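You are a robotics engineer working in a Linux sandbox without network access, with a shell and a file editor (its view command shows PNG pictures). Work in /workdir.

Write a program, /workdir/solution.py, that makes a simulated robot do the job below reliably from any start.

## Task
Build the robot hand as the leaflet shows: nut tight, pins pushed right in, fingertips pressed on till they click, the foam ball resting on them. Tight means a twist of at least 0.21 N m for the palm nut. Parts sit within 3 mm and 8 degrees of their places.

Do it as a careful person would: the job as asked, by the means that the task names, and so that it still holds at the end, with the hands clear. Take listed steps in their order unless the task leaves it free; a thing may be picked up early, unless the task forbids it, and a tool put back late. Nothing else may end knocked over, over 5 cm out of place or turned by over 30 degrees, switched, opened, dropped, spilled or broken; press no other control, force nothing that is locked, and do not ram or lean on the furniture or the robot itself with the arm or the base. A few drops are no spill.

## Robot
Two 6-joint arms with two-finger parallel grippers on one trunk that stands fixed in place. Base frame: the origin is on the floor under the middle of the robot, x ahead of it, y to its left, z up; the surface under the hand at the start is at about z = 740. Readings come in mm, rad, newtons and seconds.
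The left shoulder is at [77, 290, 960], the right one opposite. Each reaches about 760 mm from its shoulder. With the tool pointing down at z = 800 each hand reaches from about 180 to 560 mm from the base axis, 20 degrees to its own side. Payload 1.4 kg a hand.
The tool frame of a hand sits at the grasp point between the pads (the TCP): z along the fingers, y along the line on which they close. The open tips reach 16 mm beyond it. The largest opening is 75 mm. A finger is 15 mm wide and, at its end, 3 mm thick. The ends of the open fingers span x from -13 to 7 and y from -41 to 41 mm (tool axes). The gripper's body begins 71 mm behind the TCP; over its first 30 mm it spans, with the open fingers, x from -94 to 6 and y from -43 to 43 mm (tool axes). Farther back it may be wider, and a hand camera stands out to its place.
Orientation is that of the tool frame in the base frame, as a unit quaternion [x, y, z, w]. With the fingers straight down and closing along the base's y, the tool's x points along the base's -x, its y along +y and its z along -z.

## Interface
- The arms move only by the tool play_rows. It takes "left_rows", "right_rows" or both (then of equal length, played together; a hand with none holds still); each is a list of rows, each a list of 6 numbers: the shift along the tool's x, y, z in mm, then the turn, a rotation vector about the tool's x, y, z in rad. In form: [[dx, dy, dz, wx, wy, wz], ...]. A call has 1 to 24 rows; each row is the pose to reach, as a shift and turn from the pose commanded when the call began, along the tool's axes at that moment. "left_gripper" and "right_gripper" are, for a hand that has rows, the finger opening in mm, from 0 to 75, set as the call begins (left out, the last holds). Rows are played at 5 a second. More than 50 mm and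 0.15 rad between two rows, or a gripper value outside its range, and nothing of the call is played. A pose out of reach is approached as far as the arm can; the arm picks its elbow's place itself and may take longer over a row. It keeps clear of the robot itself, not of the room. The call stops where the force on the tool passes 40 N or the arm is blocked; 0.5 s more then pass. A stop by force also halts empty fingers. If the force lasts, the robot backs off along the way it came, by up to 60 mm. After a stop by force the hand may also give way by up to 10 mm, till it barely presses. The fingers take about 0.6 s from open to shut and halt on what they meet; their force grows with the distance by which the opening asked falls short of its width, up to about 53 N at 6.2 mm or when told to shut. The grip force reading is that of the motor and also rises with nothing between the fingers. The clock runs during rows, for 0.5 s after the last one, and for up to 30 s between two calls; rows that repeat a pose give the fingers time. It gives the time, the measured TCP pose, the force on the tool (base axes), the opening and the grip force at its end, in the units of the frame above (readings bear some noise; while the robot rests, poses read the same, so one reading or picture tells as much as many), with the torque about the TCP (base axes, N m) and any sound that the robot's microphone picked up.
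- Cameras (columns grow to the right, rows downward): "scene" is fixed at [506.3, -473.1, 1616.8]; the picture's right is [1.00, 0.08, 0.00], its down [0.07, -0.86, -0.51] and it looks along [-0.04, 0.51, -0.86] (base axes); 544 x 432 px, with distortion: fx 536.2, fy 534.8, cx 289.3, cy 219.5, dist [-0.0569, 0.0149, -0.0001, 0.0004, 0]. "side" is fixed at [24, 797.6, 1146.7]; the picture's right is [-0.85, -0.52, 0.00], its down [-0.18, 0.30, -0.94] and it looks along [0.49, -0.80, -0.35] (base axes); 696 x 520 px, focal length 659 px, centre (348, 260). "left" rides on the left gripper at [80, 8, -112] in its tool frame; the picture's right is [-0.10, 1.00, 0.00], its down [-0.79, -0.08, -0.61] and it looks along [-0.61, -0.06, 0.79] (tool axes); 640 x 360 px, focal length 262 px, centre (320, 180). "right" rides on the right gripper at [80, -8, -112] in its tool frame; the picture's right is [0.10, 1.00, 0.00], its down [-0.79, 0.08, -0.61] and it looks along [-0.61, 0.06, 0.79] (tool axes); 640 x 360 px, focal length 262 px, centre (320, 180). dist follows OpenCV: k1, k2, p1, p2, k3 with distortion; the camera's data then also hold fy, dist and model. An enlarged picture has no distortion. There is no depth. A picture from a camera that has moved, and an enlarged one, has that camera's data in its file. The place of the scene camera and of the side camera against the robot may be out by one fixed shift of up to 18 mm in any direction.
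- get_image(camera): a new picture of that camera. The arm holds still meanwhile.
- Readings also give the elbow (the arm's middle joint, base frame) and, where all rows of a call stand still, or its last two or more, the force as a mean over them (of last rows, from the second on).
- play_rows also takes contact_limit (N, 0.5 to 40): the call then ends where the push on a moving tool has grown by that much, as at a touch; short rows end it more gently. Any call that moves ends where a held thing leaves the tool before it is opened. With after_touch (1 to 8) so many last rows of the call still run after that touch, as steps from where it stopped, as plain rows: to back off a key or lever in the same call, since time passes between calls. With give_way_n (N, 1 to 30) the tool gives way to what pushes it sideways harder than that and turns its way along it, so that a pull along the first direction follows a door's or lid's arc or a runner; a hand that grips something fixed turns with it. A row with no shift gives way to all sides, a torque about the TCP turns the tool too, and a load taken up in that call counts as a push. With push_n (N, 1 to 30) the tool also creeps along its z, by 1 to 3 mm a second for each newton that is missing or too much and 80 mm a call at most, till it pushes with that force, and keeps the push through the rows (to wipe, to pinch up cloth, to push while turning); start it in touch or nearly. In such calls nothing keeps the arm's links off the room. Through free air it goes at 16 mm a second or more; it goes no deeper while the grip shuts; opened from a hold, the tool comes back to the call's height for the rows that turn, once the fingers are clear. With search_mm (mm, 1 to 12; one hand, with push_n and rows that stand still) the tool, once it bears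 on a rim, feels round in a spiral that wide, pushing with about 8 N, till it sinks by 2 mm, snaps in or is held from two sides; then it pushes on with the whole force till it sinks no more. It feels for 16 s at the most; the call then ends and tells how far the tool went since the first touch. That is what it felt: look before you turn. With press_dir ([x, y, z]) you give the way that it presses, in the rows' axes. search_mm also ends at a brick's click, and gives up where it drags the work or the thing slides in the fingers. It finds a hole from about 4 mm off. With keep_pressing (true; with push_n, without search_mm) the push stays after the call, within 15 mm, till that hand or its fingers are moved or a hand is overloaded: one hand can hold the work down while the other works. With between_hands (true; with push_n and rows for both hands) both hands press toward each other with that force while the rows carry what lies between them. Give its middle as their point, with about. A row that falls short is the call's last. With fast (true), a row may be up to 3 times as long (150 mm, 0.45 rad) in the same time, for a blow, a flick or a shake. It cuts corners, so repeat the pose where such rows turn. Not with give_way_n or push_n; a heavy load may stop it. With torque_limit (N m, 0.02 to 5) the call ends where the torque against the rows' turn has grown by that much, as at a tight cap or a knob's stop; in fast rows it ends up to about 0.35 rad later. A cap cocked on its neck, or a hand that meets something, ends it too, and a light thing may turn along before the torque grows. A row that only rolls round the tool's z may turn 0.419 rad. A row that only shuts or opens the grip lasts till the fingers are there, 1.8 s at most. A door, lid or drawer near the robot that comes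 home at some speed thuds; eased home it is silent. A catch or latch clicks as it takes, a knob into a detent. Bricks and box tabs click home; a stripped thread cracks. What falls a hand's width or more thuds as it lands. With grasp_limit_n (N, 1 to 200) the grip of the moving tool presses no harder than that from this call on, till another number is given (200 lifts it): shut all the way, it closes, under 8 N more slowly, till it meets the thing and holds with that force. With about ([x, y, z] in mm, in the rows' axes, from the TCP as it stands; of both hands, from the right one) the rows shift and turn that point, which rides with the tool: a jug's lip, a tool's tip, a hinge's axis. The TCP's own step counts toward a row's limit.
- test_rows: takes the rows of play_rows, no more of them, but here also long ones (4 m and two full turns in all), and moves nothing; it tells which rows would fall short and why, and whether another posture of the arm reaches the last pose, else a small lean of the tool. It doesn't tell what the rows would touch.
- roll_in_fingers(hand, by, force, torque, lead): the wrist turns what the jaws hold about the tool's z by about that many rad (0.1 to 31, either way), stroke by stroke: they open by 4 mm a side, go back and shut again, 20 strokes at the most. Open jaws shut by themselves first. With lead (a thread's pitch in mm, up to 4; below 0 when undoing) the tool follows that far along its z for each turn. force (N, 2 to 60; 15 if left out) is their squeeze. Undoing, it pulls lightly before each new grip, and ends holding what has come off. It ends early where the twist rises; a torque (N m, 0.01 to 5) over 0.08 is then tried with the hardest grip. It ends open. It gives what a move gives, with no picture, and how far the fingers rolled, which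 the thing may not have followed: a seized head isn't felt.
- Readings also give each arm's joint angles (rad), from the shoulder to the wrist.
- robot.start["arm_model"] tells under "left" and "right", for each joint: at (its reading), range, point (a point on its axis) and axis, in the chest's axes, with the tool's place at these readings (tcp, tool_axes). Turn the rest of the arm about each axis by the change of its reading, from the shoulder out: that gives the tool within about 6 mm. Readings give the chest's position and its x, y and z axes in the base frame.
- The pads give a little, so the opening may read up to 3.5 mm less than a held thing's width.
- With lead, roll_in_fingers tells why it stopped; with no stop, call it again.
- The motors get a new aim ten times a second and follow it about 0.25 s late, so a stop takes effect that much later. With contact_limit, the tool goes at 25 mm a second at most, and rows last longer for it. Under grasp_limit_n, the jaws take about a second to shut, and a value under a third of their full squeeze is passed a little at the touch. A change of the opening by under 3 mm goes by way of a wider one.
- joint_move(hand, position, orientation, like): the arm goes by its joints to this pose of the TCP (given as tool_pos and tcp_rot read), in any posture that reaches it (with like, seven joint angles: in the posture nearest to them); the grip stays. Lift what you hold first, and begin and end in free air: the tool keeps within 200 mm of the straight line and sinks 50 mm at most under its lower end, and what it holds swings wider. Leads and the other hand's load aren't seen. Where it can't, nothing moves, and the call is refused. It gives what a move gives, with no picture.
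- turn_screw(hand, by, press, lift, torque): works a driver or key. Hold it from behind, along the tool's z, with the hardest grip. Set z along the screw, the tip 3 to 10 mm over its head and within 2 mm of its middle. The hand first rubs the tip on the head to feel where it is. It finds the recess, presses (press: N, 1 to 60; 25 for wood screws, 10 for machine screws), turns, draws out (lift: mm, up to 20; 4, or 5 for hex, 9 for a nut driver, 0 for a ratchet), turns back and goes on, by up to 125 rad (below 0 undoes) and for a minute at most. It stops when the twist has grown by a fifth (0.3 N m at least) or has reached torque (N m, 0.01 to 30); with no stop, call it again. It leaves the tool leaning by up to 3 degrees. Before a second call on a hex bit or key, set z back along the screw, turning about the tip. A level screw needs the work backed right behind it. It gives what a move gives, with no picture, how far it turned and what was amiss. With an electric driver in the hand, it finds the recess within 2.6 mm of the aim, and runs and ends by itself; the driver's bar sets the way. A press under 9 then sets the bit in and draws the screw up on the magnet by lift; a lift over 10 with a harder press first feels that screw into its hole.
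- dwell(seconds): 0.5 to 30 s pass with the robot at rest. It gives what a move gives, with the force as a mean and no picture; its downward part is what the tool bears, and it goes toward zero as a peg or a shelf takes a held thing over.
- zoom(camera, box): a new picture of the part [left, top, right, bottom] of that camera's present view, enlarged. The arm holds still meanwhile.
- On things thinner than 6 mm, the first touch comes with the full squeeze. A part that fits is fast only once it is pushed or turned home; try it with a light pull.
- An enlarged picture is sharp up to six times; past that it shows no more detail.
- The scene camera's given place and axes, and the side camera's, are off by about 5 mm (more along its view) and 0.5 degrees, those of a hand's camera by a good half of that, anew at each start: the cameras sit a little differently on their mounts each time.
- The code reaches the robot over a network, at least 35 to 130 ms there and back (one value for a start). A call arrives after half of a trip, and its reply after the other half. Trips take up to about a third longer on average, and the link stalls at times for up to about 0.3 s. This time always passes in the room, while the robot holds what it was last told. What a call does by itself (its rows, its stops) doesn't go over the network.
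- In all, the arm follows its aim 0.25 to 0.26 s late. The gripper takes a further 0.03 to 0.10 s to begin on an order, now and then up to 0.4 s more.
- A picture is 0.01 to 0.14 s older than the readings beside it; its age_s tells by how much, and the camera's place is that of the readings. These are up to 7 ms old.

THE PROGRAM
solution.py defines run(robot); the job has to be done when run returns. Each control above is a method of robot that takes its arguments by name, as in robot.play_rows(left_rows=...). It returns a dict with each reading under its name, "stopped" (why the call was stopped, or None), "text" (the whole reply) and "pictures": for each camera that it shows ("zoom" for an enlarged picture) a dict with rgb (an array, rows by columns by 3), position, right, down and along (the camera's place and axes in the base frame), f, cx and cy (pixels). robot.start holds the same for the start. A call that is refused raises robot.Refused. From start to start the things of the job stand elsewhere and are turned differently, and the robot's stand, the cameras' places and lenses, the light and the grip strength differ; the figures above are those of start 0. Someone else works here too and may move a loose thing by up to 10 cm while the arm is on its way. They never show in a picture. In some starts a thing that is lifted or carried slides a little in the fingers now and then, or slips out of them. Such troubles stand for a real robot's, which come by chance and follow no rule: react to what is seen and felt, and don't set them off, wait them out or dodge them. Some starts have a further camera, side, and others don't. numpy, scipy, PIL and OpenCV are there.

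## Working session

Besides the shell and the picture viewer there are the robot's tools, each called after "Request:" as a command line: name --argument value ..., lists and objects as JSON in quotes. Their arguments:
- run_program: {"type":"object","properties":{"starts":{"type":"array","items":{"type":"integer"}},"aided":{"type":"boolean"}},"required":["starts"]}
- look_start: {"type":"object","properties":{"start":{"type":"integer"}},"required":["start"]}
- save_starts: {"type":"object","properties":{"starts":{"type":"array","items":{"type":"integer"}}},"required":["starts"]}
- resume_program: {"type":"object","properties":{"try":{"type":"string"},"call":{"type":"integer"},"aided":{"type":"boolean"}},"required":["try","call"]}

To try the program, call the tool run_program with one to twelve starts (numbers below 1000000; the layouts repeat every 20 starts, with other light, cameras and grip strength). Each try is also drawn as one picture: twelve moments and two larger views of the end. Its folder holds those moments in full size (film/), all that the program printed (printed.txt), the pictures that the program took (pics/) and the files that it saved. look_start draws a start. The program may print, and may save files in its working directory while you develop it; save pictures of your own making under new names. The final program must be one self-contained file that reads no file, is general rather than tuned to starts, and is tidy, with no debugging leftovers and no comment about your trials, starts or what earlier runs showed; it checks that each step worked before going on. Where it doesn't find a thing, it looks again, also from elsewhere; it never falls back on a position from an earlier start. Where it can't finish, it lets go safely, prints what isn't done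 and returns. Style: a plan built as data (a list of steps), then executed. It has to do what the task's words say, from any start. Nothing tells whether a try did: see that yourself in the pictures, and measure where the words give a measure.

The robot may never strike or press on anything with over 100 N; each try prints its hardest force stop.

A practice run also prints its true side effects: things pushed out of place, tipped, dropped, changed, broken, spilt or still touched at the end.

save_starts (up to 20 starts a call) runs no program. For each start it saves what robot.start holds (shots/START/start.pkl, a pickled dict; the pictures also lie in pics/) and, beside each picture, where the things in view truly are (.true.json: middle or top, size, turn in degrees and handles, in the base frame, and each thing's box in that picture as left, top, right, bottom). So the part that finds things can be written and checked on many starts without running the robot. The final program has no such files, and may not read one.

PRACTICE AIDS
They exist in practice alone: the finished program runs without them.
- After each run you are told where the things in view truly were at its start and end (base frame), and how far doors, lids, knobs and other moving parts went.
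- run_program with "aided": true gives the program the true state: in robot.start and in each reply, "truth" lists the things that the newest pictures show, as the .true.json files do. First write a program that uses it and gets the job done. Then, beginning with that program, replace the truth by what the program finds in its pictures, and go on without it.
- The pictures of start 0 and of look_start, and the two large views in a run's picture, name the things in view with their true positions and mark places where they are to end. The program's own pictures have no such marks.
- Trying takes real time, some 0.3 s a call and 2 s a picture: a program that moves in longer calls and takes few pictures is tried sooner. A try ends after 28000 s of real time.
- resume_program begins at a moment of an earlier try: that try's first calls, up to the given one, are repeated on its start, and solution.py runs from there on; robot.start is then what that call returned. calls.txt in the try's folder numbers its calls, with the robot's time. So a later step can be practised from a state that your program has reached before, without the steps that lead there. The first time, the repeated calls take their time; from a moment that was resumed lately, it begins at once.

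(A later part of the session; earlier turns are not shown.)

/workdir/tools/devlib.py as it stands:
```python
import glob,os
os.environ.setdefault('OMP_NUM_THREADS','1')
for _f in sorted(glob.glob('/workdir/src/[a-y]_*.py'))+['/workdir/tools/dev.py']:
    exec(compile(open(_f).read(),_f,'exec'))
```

```bash
cd /workdir && ls && wc -l src/*.py tools/*.py && cat solution.py && cat src/a_geometry.py src/b_shapes.py
```

```text
kin.pkl
pics
runs
shots
solution.py
src
start0
tools
v
   165 src/a_geometry.py
   143 src/b_shapes.py
   165 src/c_parts.py
   218 src/d_fit.py
   197 src/e_arm.py
    72 src/f_find.py
   147 src/g_reach.py
   156 src/h_bench.py
   381 src/i_work.py
   273 src/j_plan.py
    31 tools/col.py
   108 tools/dev.py
     4 tools/devlib.py
    40 tools/dry.py
     4 tools/ed.py
    14 tools/feas.py
    23 tools/fit2.py
    74 tools/model_fit.py
    12 tools/mont.py
     7 tools/rep.py
    26 tools/replay.py
    17 tools/t2.py
     8 tools/t3.py
    15 tools/t_chart.py
    17 tools/t_find.py
  2317 total
import sys; sys.path.insert(0,'/workdir/tools')
from devlib import *
def run(robot): dev_run(robot,'017_start0/state_471.pkl')
"""Builds the robot hand of the leaflet: motors, palm plate, nut, fingers, pins, fingertips, ball.

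Every part has a small solid model. Its edges are fitted to the pictures, so that the held part and
its seat are measured by the same hand camera, and the arm's own errors drop out.
Lengths are in mm, angles in rad, poses are 4 x 4 matrices.
"""
from contextlib import suppress
from copy import copy
from dataclasses import dataclass, replace
from functools import cached_property, partial
from itertools import permutations, product

import cv2
import numpy as np
from scipy.optimize import least_squares
from scipy.spatial import ConvexHull
from scipy.spatial.distance import cdist
from scipy.spatial.transform import Rotation

TABLE = 740.0
DEG = np.pi / 180
THIRD = 2 * np.pi / 3
EX, EY, EZ = np.eye(3)


# ---------------------------------------------------------------- poses

def unit(v):
    v = np.asarray(v, float)
    return v / np.maximum(np.linalg.norm(v, axis=-1, keepdims=True), 1e-12)


def pose(rotation, position=(0, 0, 0)):
    T = np.eye(4)
    T[:3, :3], T[:3, 3] = rotation, position
    return T


def shift(x=0.0, y=0.0, z=0.0):
    return pose(np.eye(3), (x, y, z))


def turn(rotvec):
    return pose(cv2.Rodrigues(np.asarray(rotvec, float))[0])


def inv(T):
    return pose(T[:3, :3].T, -T[:3, :3].T @ T[:3, 3])


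def carry(T, points):
    return np.asarray(points, float) @ T[:3, :3].T + T[:3, 3]


def from_row(row):
    return shift(*row[:3]) @ turn(row[3:])


def to_row(T):
    return np.r_[T[:3, 3], Rotation.from_matrix(T[:3, :3]).as_rotvec()]


def gap(A, B):
    """Distance and angle between two poses."""
    row = to_row(inv(A) @ B)
    return np.linalg.norm(row[:3]), np.linalg.norm(row[3:])


def blend(A, B, share):
    return A @ from_row(share * to_row(inv(A) @ B))


def heading(v):
    return np.arctan2(v[1], v[0])


def wrap(angle, period=2 * np.pi):
    return (angle + period / 2) % period - period / 2


def angle_between(a, b):
    return np.arccos(np.clip(unit(a) @ unit(b), -1, 1))


def swing(a, b):
    """The least turn that takes direction a to direction b."""
    return turn(unit(np.cross(a, b)) * angle_between(a, b))


def spun(T, centre, axis, degrees):
    return [shift(*centre) @ turn(axis * angle * DEG) @ shift(*-centre) @ T for angle in degrees]


def standing(x, y, yaw=0.0, z=TABLE):
    return shift(x, y, z) @ turn(EZ * yaw)


# ---------------------------------------------------------------- arm kinematics

class Chain:
    """The six joints of an arm: a turret, three pitch joints, a side swing and a roll."""
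    USED = [0, 1, 3, 4, 5, 6]

    def __init__(self, model, chest):
        self.rest = np.array(model["at"])[self.USED]
        self.low, self.high = np.array(model["range"])[self.USED].T
        self.points = np.array(model["point"])[self.USED] + chest
        self.axes = unit(np.array(model["axis"])[self.USED])
        axes = Rotation.from_matrix(np.array(model["tool_axes"]).T).as_matrix()
        self.tool = pose(axes, np.array(model["tcp"]) + chest)
        wrist = self.points[5] + self.axes[5] * ((self.points[4] - self.points[5]) @ self.axes[5])
        self.wrist = carry(inv(self.tool), wrist)
        self.foot = self.points[0, :2]
        self.offset = np.linalg.norm(self.points[1, :2] - self.foot)
        self.upper, self.fore, self.drop = np.linalg.norm(np.diff([*self.points[1:4], wrist], axis=0), axis=1)
        self.zero = self._angles(self.tool[None])[0]
        nudged = np.array([self.forward(self.rest + 0.01 * e) for e in np.eye(6)])
        self.sign = np.sign(np.diag(self._angles(nudged) - self.zero))

    def links(self, q):
        """How far each link has moved from its rest pose."""
        T, moved = np.eye(4), []
        for point, axis, angle in zip(self.points, self.axes, q - self.rest):
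            R = cv2.Rodrigues(axis * angle)[0]
            T = T @ pose(R, point - R @ point)
            moved.append(T)
        return moved

    def forward(self, q):
        return self.links(q)[-1] @ self.tool

    def jacobian(self, q, point=(0, 0, 0)):
        """The shift (m) and turn of a point of the tool for a turn of each joint, in the base's axes."""
        links = np.array(self.links(q))
        axes = np.einsum("jab,jb->ja", links[:, :3, :3], self.axes)
        points = np.einsum("jab,jb->ja", links[:, :3, :3], self.points) + links[:, :3, 3]
        return np.c_[np.cross(axes, carry(links[-1] @ self.tool, point) - points) / 1000, axes].T

    def _angles(self, T):
        x, z = T[:, :3, 0], T[:, :3, 2]
        wrist = T[:, :3, :3] @ self.wrist + T[:, :3, 3]
        flat = wrist[:, :2] - self.foot
        out = np.c_[unit(flat), np.zeros(len(T))]
        side = np.cross(EZ, out)
        pitch = np.arctan2((z * out).sum(1), -z[:, 2])
        lean = np.arcsin(np.clip((z * side).sum(1), -1, 1))
        inward = -(out * np.cos(pitch)[:, None] + EZ * np.sin(pitch)[:, None])
        roll = np.arctan2((np.cross(inward, x) * z).sum(1), (inward * x).sum(1))
        r = np.linalg.norm(flat, axis=1) - self.offset - self.drop * np.sin(pitch)
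        h = wrist[:, 2] - self.points[1, 2] + self.drop * np.cos(pitch)
        cosine = (r * r + h * h - self.upper ** 2 - self.fore ** 2) / (2 * self.upper * self.fore)
        elbow = np.where(np.abs(cosine) < 1.04, np.arccos(np.clip(cosine, -1, 0.997)), np.nan)
        shoulder = np.arctan2(r, h) - np.arctan2(self.fore * np.sin(elbow), self.upper + self.fore * np.cos(elbow))
        return np.c_[np.arctan2(flat[:, 1], flat[:, 0]), shoulder, elbow, -pitch - shoulder - elbow, lean, roll]

    def inverse(self, T):
        """Joint angles for one pose or many; NaN where the arm is too short."""
        q = self.rest + self.sign * (self._angles(np.reshape(T, (-1, 4, 4))) - self.zero)
        return q.reshape(np.shape(T)[:-2] + (6,))

    def slack(self, q):
        """The least angle that any joint has left; below zero it is out of reach."""
        room = np.minimum(q - self.low, self.high - q)
        room[..., 2] -= 0.48
        return np.nan_to_num(room.min(-1), nan=-1.0)


# ---------------------------------------------------------------- solid models

EYE = np.eye(4)


def spread(length):
    """Shares of a length, about one to the millimetre."""
    count = max(2, round(length))
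    return (np.arange(count) + 0.5) / count


def circle(radius, z, angles):
    return np.c_[radius * np.cos(angles), radius * np.sin(angles), np.full(len(angles), float(z))]


def corners(xs, ys, zs):
    return np.array([(x, y, z) for x in xs for y in ys for z in zs], float)


class Shape:
    """Convex solids, edges (point, tangent), flanks (centre, axis, radius, slope) and globes (centre, radius)."""

    def __init__(self):
        self.solids, self.edges, self.flanks, self.globes = [], [], [], []

    def solid(self, points):
        points = np.asarray(points, float)
        planes = np.unique(ConvexHull(points).equations.round(4), axis=0)
        self.solids.append((planes, points))
        return self

    def line(self, *points, closed=False):
        points = np.array(points + points[:closed], float)
            along = a + np.outer(spread(np.linalg.norm(b - a)), b - a)
            self.edges.append(np.c_[along, np.tile(unit(b - a), (len(along), 1))])
        return self

    def rings(self, *rings):
        for radius, z in rings:
            angles = 2 * np.pi * spread(2 * np.pi * radius)
            self.edges.append(np.c_[circle(radius, z, angles), circle(1, 0, angles + np.pi / 2)])
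        return self

    def flank(self, *profile):
        for (r0, z0), (r1, z1) in zip(profile, profile[1:]):
            self.flanks.append(np.array([(0, 0, z0 + s * (z1 - z0), *EZ, r0 + s * (r1 - r0), (r1 - r0) / (z1 - z0))
                                         for s in spread(np.hypot(r1 - r0, z1 - z0))]))
        return self

    def round(self, *profile, sides=14):
        return self.solid(np.vstack([circle(r, z, 2 * np.pi * np.arange(sides) / sides) for r, z in profile]))

    def lathe(self, *profile):
        return self.round(*profile).flank(*profile)

    def globe(self, radius, z):
        self.globes.append((EZ * z, radius))
        angles = np.linspace(-1.4, 1.4, 7)
        return self.round(*zip(radius * np.cos(angles), z + radius * np.sin(angles)))

    def tube(self, inner, outer, bottom, top, sides=12):
        for k in range(sides):
            angles = 2 * np.pi * np.array([k - 0.05, k + 1.05]) / sides
            self.solid(np.vstack([circle(r, z, angles) for r in (inner * 1.045, outer) for z in (bottom, top)]))
        return self

    def add(self, other, T=EYE, swell=0.0):
        R = T[:3, :3]
        for planes, points in other.solids:
            normals = planes[:, :3] @ R.T
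            self.solids.append((np.c_[normals, planes[:, 3] - swell - normals @ T[:3, 3]], carry(T, points)))
        self.edges += [np.c_[carry(T, e[:, :3]), e[:, 3:] @ R.T] for e in other.edges]
        self.flanks += [np.c_[carry(T, f[:, :3]), f[:, 3:6] @ R.T, f[:, 6:]] for f in other.flanks]
        self.globes += [(carry(T, centre), radius) for centre, radius in other.globes]
        return self

    def around(self, other, count=3):
        for k in range(count):
            self.add(other, turn(EZ * 2 * np.pi * k / count))
        return self

    def points(self):
        return np.vstack([points for _, points in self.solids])

    def skin(self, grain=4.0):
        """Points about a grain apart all over the solids."""
        found = [self.points()]
        for _, points in self.solids:
            for a, b, c in points[ConvexHull(points).simplices]:
                count = 1 + int(1.5 * np.linalg.norm([b - a, c - a, c - b], axis=1).max() / grain)
                u, v = np.array(np.triu_indices(count + 1)) / count
                found.append(np.outer(u, a) + np.outer(v - u, b) + np.outer(1 - v, c))
        found = np.vstack(found)
        found = found[np.unique(np.round(found / grain).astype(int) @ (1, 1000, 1000000), return_index=True)[1]]
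        return found[self.distance(found) > -1]

    def _planes(self):
        sizes = [len(planes) for planes, _ in self.solids]
        return np.vstack([planes for planes, _ in self.solids]).astype(np.float32), np.cumsum([0] + sizes[:-1])

    def distance(self, points):
        """A lower bound of each point's distance from the solids; below zero inside."""
        planes, starts = self._planes()
        heights = np.asarray(points, np.float32) @ planes[:, :3].T + planes[:, 3]
        return np.maximum.reduceat(heights, starts, axis=-1).min(-1)

    def hides(self, points, eye, swell=-0.15):
        """Which of the points the solids hide from the eye."""
        if not self.solids or not len(points):
            return np.zeros(len(points), bool)
        planes, starts = self._planes()
        near = points.astype(np.float32) @ planes[:, :3].T + (planes[:, 3] - swell)
        far = (planes[:, :3] @ eye + planes[:, 3] - swell).astype(np.float32)
        with np.errstate(divide="ignore", invalid="ignore"):
            cut = near / (near - far)
        enter = np.where(near > 0, np.where(far > 0, 2, cut), 0)
        leave = np.where((far > 0) & (near <= 0), cut, 1)
        return (np.maximum.reduceat(enter, starts, axis=1) < np.minimum.reduceat(leave, starts, axis=1)).any(1)

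    def outline(self, eye):
        """Points, tangents and curve numbers of all edges and silhouettes, hidden ones too."""
        curves = list(self.edges)
        for flank in self.flanks:
            centre, axis, radius, slope = flank[:, :3], flank[:, 3:6], flank[:, 6:7], flank[:, 7:]
            height = ((eye - centre) * axis).sum(1, keepdims=True)
            toward = eye - centre - height * axis
            cosine = (radius + slope * height) / np.maximum(np.linalg.norm(toward, axis=1, keepdims=True), 1e-6)
            sine, toward = np.sqrt(np.maximum(1 - cosine ** 2, 0)), unit(toward)
            across = np.cross(axis, toward)
            both = []
            for side in (1, -1):
                out = cosine * toward + side * sine * across
                both.append(np.c_[centre + radius * out, side * unit(axis + slope * out)][sine[:, 0] > 0])
            curves.append(np.vstack(both))
        for centre, radius in self.globes:
            rise = radius ** 2 / max(np.linalg.norm(eye - centre), radius + 1)
            rim = Shape().rings((np.sqrt(radius ** 2 - rise ** 2), rise))
            curves += Shape().add(rim, shift(*centre) @ swing(EZ, eye - centre)).edges
        stack = np.vstack(curves)
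        return stack[:, :3], stack[:, 3:], np.repeat(np.arange(len(curves)), [len(c) for c in curves])
```

```bash
cd /workdir && cat src/c_parts.py src/d_fit.py
```

```text
# ---------------------------------------------------------------- the parts and the gripper

DOWN = pose(np.diag([-1.0, 1, -1]))
QUARTER, FLAT = turn(EZ * 90 * DEG), turn(-EY * 90 * DEG)
JAW_TIP = 14.9
PEG = shift(-29.25, 0, 84.75)
GREEN, LIGHT, DARK, BLUE, RED, ORANGE, BRASS, WOOD, KNOWN = range(9)


def base_shape():
    cup = Shape().tube(13.2, 16.5, 30, 46).rings((13.2, 46), (16.5, 46.9), (16.5, 30)).flank((16.5, 30), (16.5, 46.9))
    shape = Shape().round((61, 0), (61, 12), sides=24).rings((61, 11.5), (61, 1.3))
    shape.round((45.85, 12), (45.85, 27.8), (43.7, 30), sides=24).flank((45.85, 12), (45.85, 27.8))
    shape.rings((45.85, 12), (45.85, 27.8)).around(Shape().add(cup, shift(23)))
    shape.around(Shape().add(Shape().rings((1.12, 13.5)), turn(EZ * 30 * DEG) @ shift(54)), 6)
    return shape.lathe((4, 30), (4, 91.7)).rings((2.96, 92.9))


def motor_shape():
    shape = Shape().lathe((13, 0.55), (13, 41.35)).lathe((2.95, 42.1), (2.95, 47.7), (1.8, 49))
    return shape.rings((13, 0.55), (13.27, 20.8), (13.27, 27), (13, 29.8), (13, 41.35), (2.95, 42.1), (1.8, 49))


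def plate_shape():
    half, thick, top = 14.5, 7.2, 30.8
    arm = Shape().solid(corners((0, 67), (-half, half), (0, thick))).solid(corners((39, 67), (-half, half), (thick, top)))
    for z in (0, thick):
        arm.line((11, -half, z), (67, -half, z), (67, half, z), (11, half, z))
    for x, y, _ in corners((39, 67), (-half, half), (0,)):
        arm.line((x, y, thick), (x, y, top))
    for box in (((39, 67), (-half, half), (top,)), ((43.7, 62.3), (-7.35, 7.35), (top,))):
        arm.line(*corners(*box)[[0, 1, 3, 2]], closed=True)
    arm.add(Shape().rings((3.9, thick)), shift(23)).add(Shape().rings((3.7, half)), shift(53, 0, 21) @ turn(EX * 90 * DEG))
    return Shape().around(arm).rings((4.35, thick))


def nut_shape():
    return Shape().lathe((14, 3), (14, 13.5)).round((8, 0), (8, 3)).rings((14, 3), (13.9, 13.5), (4.3, 14))


def finger_shape():
    outline = np.array([(7, 0), (7, 25.4), (22.85, 54.5), (-21.5, 84.75), (-37.5, 84.75), (-37.5, 76.9),
                        (6.4, 50.55), (-7, 24.3), (-7, 0)])
    faces = [np.insert(outline, 1, y, axis=1) for y in (-7.03, 7.03)]
    shape = Shape().line(*faces[0], closed=True).line(*faces[1], closed=True)
    for a, b in zip(*faces):
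        shape.line(a, b)
    for link in ([0, 1, 7, 8], [1, 2, 6, 7], [2, 3, 4, 5, 6]):
        shape.solid(np.vstack([face[link] for face in faces]))
    shape.add(Shape().lathe((3, 0), (3, 8.3), (2, 9.3)).rings((3, 0), (3, 8.3), (2, 9.3)), PEG)
    return shape.add(Shape().rings((6.1, -7.3), (6.1, 7.3)), shift(12.9, 0, 52.7) @ turn(EX * 90 * DEG))


def pin_shape():
    ends = [circle(9.06, z, (30 + 60 * np.arange(6)) * DEG) for z in (0.15, 15.82)]
    shape = Shape().solid(np.vstack(ends)).line(*ends[0], closed=True).line(*ends[1], closed=True)
    for a, b in zip(*ends):
        shape.line(a, b)
    return shape.round((1.5, -28), (3, -26), (3, 0)).flank((2.8, -26), (2.8, 0)).rings((2.5, -26.1))


def jaw_shape():
    inner = [(5.49, 0, JAW_TIP), (5.8, 0, 0.8), (6.03, 3.22, -51.4)]
    outer = [(5.49, 2.97, JAW_TIP), (5.99, 7.56, -12.4), (6.07, 21.63, -46.1)]
    rear = [(-6.18, 0, JAW_TIP), (-26.7, 0.5, -9.4), (-45.6, 2.1, -29.4)]
    shape = Shape().line(*outer).line(outer[0], inner[0], *rear)
    shape.solid(inner[:2] + outer[:2] + rear[:2] + [(-6.18, 2.97, JAW_TIP), (-26.7, 6, -9.4)])
    shape.solid(inner[1:] + outer[1:] + rear[1:] + [(-45.6, 14, -29.4), (-26.7, 6, -9.4), (-45.6, 21.6, -51.4)])
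    return shape.solid([rear[2], (-45.6, 14, -29.4), inner[2], outer[2], *corners((-94, 6), (3.3, 21.6), (-62, -71))])


JAW, MIRROR = jaw_shape(), np.diag([1.0, -1, 1, 1])


def jaws(opening):
    return Shape().add(JAW, shift(0, opening / 2)).add(JAW, shift(0, -opening / 2) @ MIRROR)


def gripper(opening):
    """The jaws, their body, the camera on its stick and the wrist."""
    shape = jaws(opening).solid(corners((-94, 6), (-44, 44), (-101, -71)))
    shape.solid(corners((68, 106), (-22, 22), (-141, -103))).solid(corners((-5, 80), (-16, 16), (-135, -113)))
    return shape.add(Shape().round((42, -101), (42, -200), sides=8), shift(-44))


@dataclass(eq=False)
class Grasp:
    """The tool's pose in the part's frame, the part's width there, and how little the grasp is liked."""
    tool: np.ndarray
    width: float
    cost: float


def grasps(place, width, leans=(0, 11, 22, 33, 44, 54, -11, -22, -33, -44), dislike=1.0):
    """Grasps from above a place, leaning about the jaws' line; the jaws' lowest corner is level with it."""
    found = []
    for lean in np.array(leans) * DEG:
        rise = 5.9 * (np.cos(lean) + abs(np.sin(lean)))
        tool = place @ shift(z=rise) @ turn(-EY * lean) @ DOWN @ shift(z=5.9 - JAW_TIP)
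        found.append(Grasp(tool, width, lean ** 2 * (dislike if lean > 0 else 1)))
    return found


def either_way(place, width, **more):
    return grasps(place, width, **more) + grasps(place @ turn(EZ * np.pi), width, **more)


@dataclass(eq=False)
class Kind:
    """A sort of part.

    colours: the least share of each; gloss: the share that may mirror the table; fold: its symmetry about z.
    It enters its seat along its own -z and meets it depth mm from home.
    stages: how far from home it is aimed on its way in, and how far from home it may then still be.
    rests: the ways in which it can lie on the table, the usual one first.
    """
    name: str
    shape: Shape
    colours: dict
    grasps: list
    count: int = 1
    fold: int = 24
    depth: float = 0.0
    stages: tuple = ()
    pushes: tuple = (2.0, 4.0)
    gloss: float = 0.0
    rests: tuple = (EYE,)
    squeeze: float = 200.0
    weight: float = 0.0

    def __post_init__(self):
        points = self.shape.points()
        self.middle = (points.min(0) + points.max(0)) / 2 * (1 if self.fold == 1 else EZ)
        self.radius = np.linalg.norm(points - self.middle, axis=1).max()
        self.turns = np.array([turn(EZ * 2 * np.pi * k / self.fold) for k in range(self.fold)])
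        self.skin = self.shape.skin()

    def resting(self, rest, place, step):
        """The poses that look different, a step of yaw apart, with the middle over a place on the table."""
        period = 2 * np.pi / self.fold if abs(rest[2, 2]) > 0.9 else 2 * np.pi
        centred = shift(*-carry(rest, self.middle)[:2]) @ rest
        return [standing(*place[:2], yaw) @ centred for yaw in np.arange(0, period - 0.01 if period > 1 else 0.01, step)]


BASE = Kind("wrist base", base_shape(), {LIGHT: 0.1, DARK: 0.15},
            [g for k in range(6) for g in grasps(shift(z=60) @ turn(EZ * k * 20 * DEG), 8, (0, 8, 15, 22, 28, 34))],
            fold=3, gloss=0.1, weight=12.3)
MOTOR = Kind("motor", motor_shape(), {LIGHT: 0.01, DARK: 0, BLUE: 0.04}, grasps(shift(z=21), 26),
             count=3, depth=17, stages=((12, 13), (0, 3)), gloss=0.25, rests=(EYE, shift(z=13) @ FLAT), weight=1)
PLATE = Kind("palm plate", plate_shape(), {LIGHT: 0.4}, either_way(shift(53, 0, 11) @ QUARTER, 28),
             fold=3, depth=21, stages=((15, 17), (0, 3)), gloss=0.3, weight=2)
NUT = Kind("palm nut", nut_shape(), {BRASS: 0.6}, grasps(shift(z=3), 28), depth=13, stages=((4, 9.5),))
FINGER = Kind("finger", finger_shape(), {BLUE: 0.9}, either_way(shift(z=52), 14),
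              count=3, fold=1, depth=24, stages=((19, 20), (0, 3)), rests=(shift(z=7.3) @ turn(-EY * 3 * DEG),))
PIN = Kind("pin", pin_shape(), {RED: 0.4}, either_way(inv(FLAT) @ shift(-9, 0, -5.5), 18.1, dislike=4), count=3, fold=6,
           depth=28, stages=((24, 24.5), (15, 17), (1, 9)), pushes=(1.2, 2.5), rests=(shift(z=7.9) @ FLAT,))
TIP = Kind("fingertip", Shape().lathe((8, 0), (8, 12.3)).globe(8, 12.3).rings((8, 0)), {ORANGE: 0.6},
           grasps(shift(z=3), 16), count=3, depth=9.3, stages=((4, 6),), rests=(EYE, shift(z=8) @ FLAT))
BALL = Kind("foam ball", Shape().globe(24.9, 25), {LIGHT: 0.85}, grasps(shift(z=16), 50), 
            depth=9, stages=((0, 5),), pushes=(0.7,), squeeze=8)
KINDS = (BASE, PLATE, FINGER, BALL, MOTOR, NUT, PIN, TIP)
CLAMPS = either_way(inv(FLAT) @ shift(5, 0, -5) @ QUARTER, 45)
HOLDER = Shape().solid(corners((-13, 13), (-13, 13), (-1, 21)))


# ---------------------------------------------------------------- fitting models to pictures

TINTS = ((GREEN, 0, 0), (LIGHT, 0.2, 0.11), (BLUE, -0.03, 0.42), (RED, 0.8, 0.07), (ORANGE, 0.78, -0.35),
         (ORANGE, 0.85, -0.6), (BRASS, 0.25, -0.4), (BRASS, 0.42, -0.55), (WOOD, 0.45, -0.1))


class View:
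    """A picture without distortion and the pose of its camera (x right, y down, z ahead)."""

    def __init__(self, picture, T=None):
        rgb = np.ascontiguousarray(picture["rgb"], np.uint8)
        self.f, self.centre = picture["f"], np.array([picture["cx"], picture["cy"]]) - 0.5
        if picture.get("dist") is not None:
            lens = np.array([[self.f, 0, self.centre[0]], [0, self.f, self.centre[1]], [0, 0, 1]])
            given = lens.copy()
            given[1, 1] = picture.get("fy", self.f)
            rgb = cv2.undistort(rgb, given, np.asarray(picture["dist"], float), None, lens)
        self.rgb, self.size = rgb, np.array(rgb.shape[1::-1])
        self.T = camera_pose(picture) if T is None else T
        logs = cv2.GaussianBlur(np.sqrt(rgb.astype(np.float32) + 8), (0, 0), 0.7)
        self.tones = logs @ np.float32([[0.33, 0.9, -0.4], [0.33, -0.9, -0.4], [0.33, 0, 0.8]])

    @cached_property
    def colours(self):
        """The name of each pixel's colour, with the table's green as the measure of the light."""
        logs = np.log(cv2.GaussianBlur(self.rgb.astype(np.float32), (0, 0), 1) + 6)
        shades = logs @ np.float32([[1, 0, 0.33], [-1, -1, 0.33], [0, 1, 0.33]])
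        greenness = -(shades[..., 0] + shades[..., 1]) * (shades[..., 0] - shades[..., 1] < 0.5)
        shades -= np.median(shades[greenness >= np.percentile(greenness, 93) - 0.13], axis=0)
        nearest = np.argmin([((shades[..., :2] - np.float32(t[1:])) ** 2).sum(2) for t in TINTS], axis=0)
        names = np.uint8([t[0] for t in TINTS])[nearest]
        return np.where((names == LIGHT) & (shades[..., 2] < -0.3), np.uint8(DARK), names)

    def crop(self, centre, radius):
        """The part of the view round a point."""
        half = 1.3 * radius * self.scale(centre)
        middle = np.clip(self.project(centre), 0, self.size)
        low, high = np.int32(np.clip([middle - half, middle + half], 0, self.size))
        part = copy(self)
        part.rgb, part.tones, part.colours = (a[low[1]:high[1], low[0]:high[0]] for a in (self.rgb, self.tones, self.colours))
        part.centre, part.size = self.centre - low, high - low
        return part

    def project(self, points):
        local = carry(inv(self.T), points)
        return self.centre + self.f * local[..., :2] / np.maximum(local[..., 2:], 1)

    def holds(self, pixels, border=2):
        return ((pixels > border) & (pixels < self.size - 1 - border)).all(-1)

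    def scale(self, point):
        """Pixels to the millimetre at a point."""
        return self.f / max(carry(inv(self.T), point)[2], 1)

    def on_level(self, pixels, z):
        """Where the rays of these pixels meet a level plane."""
        flat = (np.asarray(pixels, float) - self.centre) / self.f
        rays = flat @ self.T[:3, :2].T + self.T[:3, 2]
        return self.T[:3, 3] + rays * (z - self.T[2, 3]) / np.minimum(rays[..., 2:], -1e-3)


def camera_pose(picture):
    axes = np.c_[picture["right"], picture["down"], picture["along"]]
    return pose(Rotation.from_matrix(axes).as_matrix(), picture["position"])


def mosaic(robot, camera, count):
    """A camera's whole picture, count times as fine, pieced together from enlarged ones."""
    whole = robot.start["pictures"][camera]
    height, width = whole["rgb"].shape[:2]
    lens = {key: count * whole[key] for key in ("f", "cx", "cy")}
    rgb = np.zeros((count * height, count * width, 3), np.uint8)
    size = np.array([width, height]) * 1.06 / count
    for cell in np.ndindex(count, count):
        corner = ((width, height) - size) * cell / (count - 1)
        tile = robot.zoom(camera=camera, box=[int(v) for v in (*corner, *(corner + size))])["pictures"]["zoom"]
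        k = lens["f"] / tile["f"]
        u, v = (lens[key] - 0.5 - k * (tile[key] - 0.5) for key in ("cx", "cy"))
        cv2.warpAffine(np.uint8(tile["rgb"]), np.array([[k, 0, u], [0, k, v]]), rgb.shape[1::-1], rgb,
                       borderMode=cv2.BORDER_TRANSPARENT)
    return {**tile, **lens, "rgb": rgb}


def sample(image, pixels):
    return cv2.remap(image, np.float32(pixels), None, cv2.INTER_LINEAR, borderMode=cv2.BORDER_REPLICATE)


class Trace:
    """The edges of a shape that a view should show, and the steps of colour found across them."""

    def __init__(self, view, shape, T, screens=(), most=420):
        eye = view.T[:3, 3]
        own_eye = carry(inv(T), eye)
        points, tangents, curves = shape.outline(own_eye)
        keep = np.flatnonzero(view.holds(view.project(carry(T, points))))
        stride = max(len(keep) / (1.7 * most), 1.5 / view.scale(T[:3, 3]), 1)
        keep = keep[(np.arange(int(len(keep) / stride)) * stride).astype(int)]
        for screen in screens:
            keep = keep[~screen.hides(carry(T, points[keep]), eye, 0.3)]
        keep = keep[~shape.hides(points[keep], own_eye)]
        self.view, self.kept, self.points, self.curves = view, keep, points[keep], curves[keep]
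        self.pixels = view.project(carry(T, self.points))
        along = unit(view.project(carry(T, self.points + 0.1 * tangents[keep])) - self.pixels)
        self.normals = along[:, ::-1] * (1, -1)
        self.steps = self.strengths = None

    def seek(self, reach):
        """Finds the few strongest steps of colour within reach (pixels) across each edge point."""
        offsets = np.arange(-int(reach) - 2, int(reach) + 3)
        lines = self.pixels[:, None] + offsets[:, None] * self.normals[:, None]
        along = self.normals[:, None, ::-1] * (1.3, -1.3)
        tones = sum(sample(self.view.tones, lines + k * along) for k in (-1, 0, 1)) / 3
        slope = np.linalg.norm(tones[:, 2:] - tones[:, :-2], axis=2)
        before, here, after = slope[:, :-2], slope[:, 1:-1], slope[:, 2:]
        peaks = np.where((here > before) & (here >= after), here, 0)
        places = offsets[2:-2] + 0.5 * (after - before) / np.maximum(2 * here - before - after, 1e-6)
        best = np.argsort(-peaks, axis=1)[:, :4]
        peaks = np.take_along_axis(peaks, best, 1)
        self.steps = np.where(peaks > 0, np.take_along_axis(places, best, 1), 0)
        self.strengths = peaks ** 2 / (peaks ** 2 + 0.5 ** 2) * np.sqrt(peaks / np.maximum(peaks[:, :1], 1e-6))

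    def misses(self, T, blur):
        """How far each edge point lies from its likeliest step (pixels), and the trust in that."""
        moved = ((self.view.project(carry(T, self.points)) - self.pixels) * self.normals).sum(1)
        apart = self.steps - moved[:, None]
        trust = self.strengths * np.exp(-0.5 * (apart / blur) ** 2)
        sharp = trust ** 2 + 1e-30
        return (apart * sharp).sum(1) / sharp.sum(1), trust.max(1)

    def slopes(self, T):
        """How the edge points move across their edges with a shift and turn along the shape's axes."""
        M = inv(self.view.T) @ T
        local = carry(M, self.points)
        across = np.c_[self.normals, -(self.normals * local[:, :2]).sum(1) / local[:, 2]]
        across = (across * self.view.f / local[:, 2:]) @ M[:3, :3]
        return np.c_[across, np.cross(self.points, across)]

    def equations(self, T, blur):
        """Normal equations for the pose. Each curve may lie a little off as a whole, as chamfers do."""
        miss, trust = self.misses(T, blur)
        rows = np.c_[self.slopes(T), miss]
        weights = trust / (0.6 * blur) ** 2
        system = rows.T @ (rows * weights[:, None])
        member = (self.curves == np.unique(self.curves)[:, None]) * weights
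        sums, bias = member @ rows, 0.1 * self.view.scale(T[:3, 3]) + 0.1
        system -= sums.T @ (sums / (member.sum(1) + bias ** -2)[:, None])
        return system[:6, :6], system[:6, 6]


@dataclass
class Fit:
    T: np.ndarray
    doubt: np.ndarray
    score: float = 0.0
    count: int = 0


def doubt(T, frame, shifts, turns):
    """The covariance of a pose that is known within these mm and degrees along a frame's axes."""
    M = inv(T) @ frame
    R = M[:3, :3]
    spans = np.block([[R, np.cross(M[:3, 3], R.T).T], [np.zeros((3, 3)), R]])
    spans = spans * np.r_[np.ones(3) * shifts, np.ones(3) * turns * DEG]
    return spans @ spans.T


def refine(sights, shape, prior, start=None, reach=2.5):
    """Draws a pose on to the edges in some (view, screens) pairs, from up to reach mm away."""
    T, weight = prior.T if start is None else start, np.linalg.inv(prior.doubt)
    total, traces = weight, []
    for share in (1, 0.45, 0.2):
        traces = [Trace(view, shape, T, screens) for view, screens in sights]
        traces = [trace for trace in traces if len(trace.points) > 8]
        if not traces:
            return Fit(prior.T, prior.doubt)
        spans = [max(3.0, share * reach * trace.view.scale(T[:3, 3])) for trace in traces]
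        for trace, span in zip(traces, spans):
            trace.seek(1.3 * span)
        for narrowing in (0.7, 0.6, 0.5, 0.4, 0.33):
            total, pull = weight.copy(), weight @ to_row(inv(T) @ prior.T)
            for trace, span in zip(traces, spans):
                more, more_pull = trace.equations(T, narrowing * span)
                total, pull = total + more, pull + more_pull
            T = T @ from_row(np.linalg.solve(total, pull))
    trust = np.concatenate([t.misses(T, max(1.0, 0.3 * t.view.scale(T[:3, 3])))[1] for t in traces])
    return Fit(T, np.linalg.inv(total), float(trust.mean()), len(trust))


def slide(view, shape, guesses, screens=(), reach=20.0, grain=1.0, level=False):
    """Slides each guessed pose across the picture to where its edges match best; the best comes first."""
    middle = shape.points().mean(0)
    centre = carry(guesses[0], middle)
    shrink = min(1.0, 1 / (grain * view.scale(centre)))
    span = max(2, round(reach * view.scale(centre) * shrink))
    tones = cv2.resize(view.tones, None, fx=shrink, fy=shrink, interpolation=cv2.INTER_AREA)
    dx, dy = (cv2.Sobel(tones, cv2.CV_32F, *order, scale=0.25) for order in ((1, 0), (0, 1)))
    xx, xy, yy = ((a * b) @ np.ones(3, np.float32) for a, b in ((dx, dx), (dx, dy), (dy, dy)))
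    maps = []
    for angle in np.arange(8) * np.pi / 8:
        c, s = float(np.cos(angle)), float(np.sin(angle))
        share = (c * c * xx + 2 * c * s * xy + s * s * yy) / (xx + yy + 0.6)
        maps.append(np.pad(cv2.GaussianBlur(share * share, (0, 0), 0.6), span + 1, constant_values=0.1))
    found = []
    for T in guesses:
        trace = Trace(view, shape, T, screens, most=220)
        if len(trace.points) < 12:
            continue
        bins = np.round(heading(trace.normals.T) * 8 / np.pi).astype(int) % 8
        cells = np.round((trace.pixels + 0.5) * shrink - 0.5).astype(int)
        votes = sum(maps[b][v + 1:v + 2 * span + 2, u + 1:u + 2 * span + 2] for b, (u, v) in zip(bins, cells))
        v, u = np.unravel_index(votes.argmax(), votes.shape)
        move, here = np.array([u - span, v - span]) / shrink, carry(T, middle)
        there = (view.on_level(view.project(here) + move, here[2]) if level
                 else here + view.T[:3, :2] @ move / view.scale(here))
        found.append((votes.max() / len(bins), shift(*(there - here)) @ T))
    return [T for _, T in sorted(found, key=lambda pair: -pair[0])]
```

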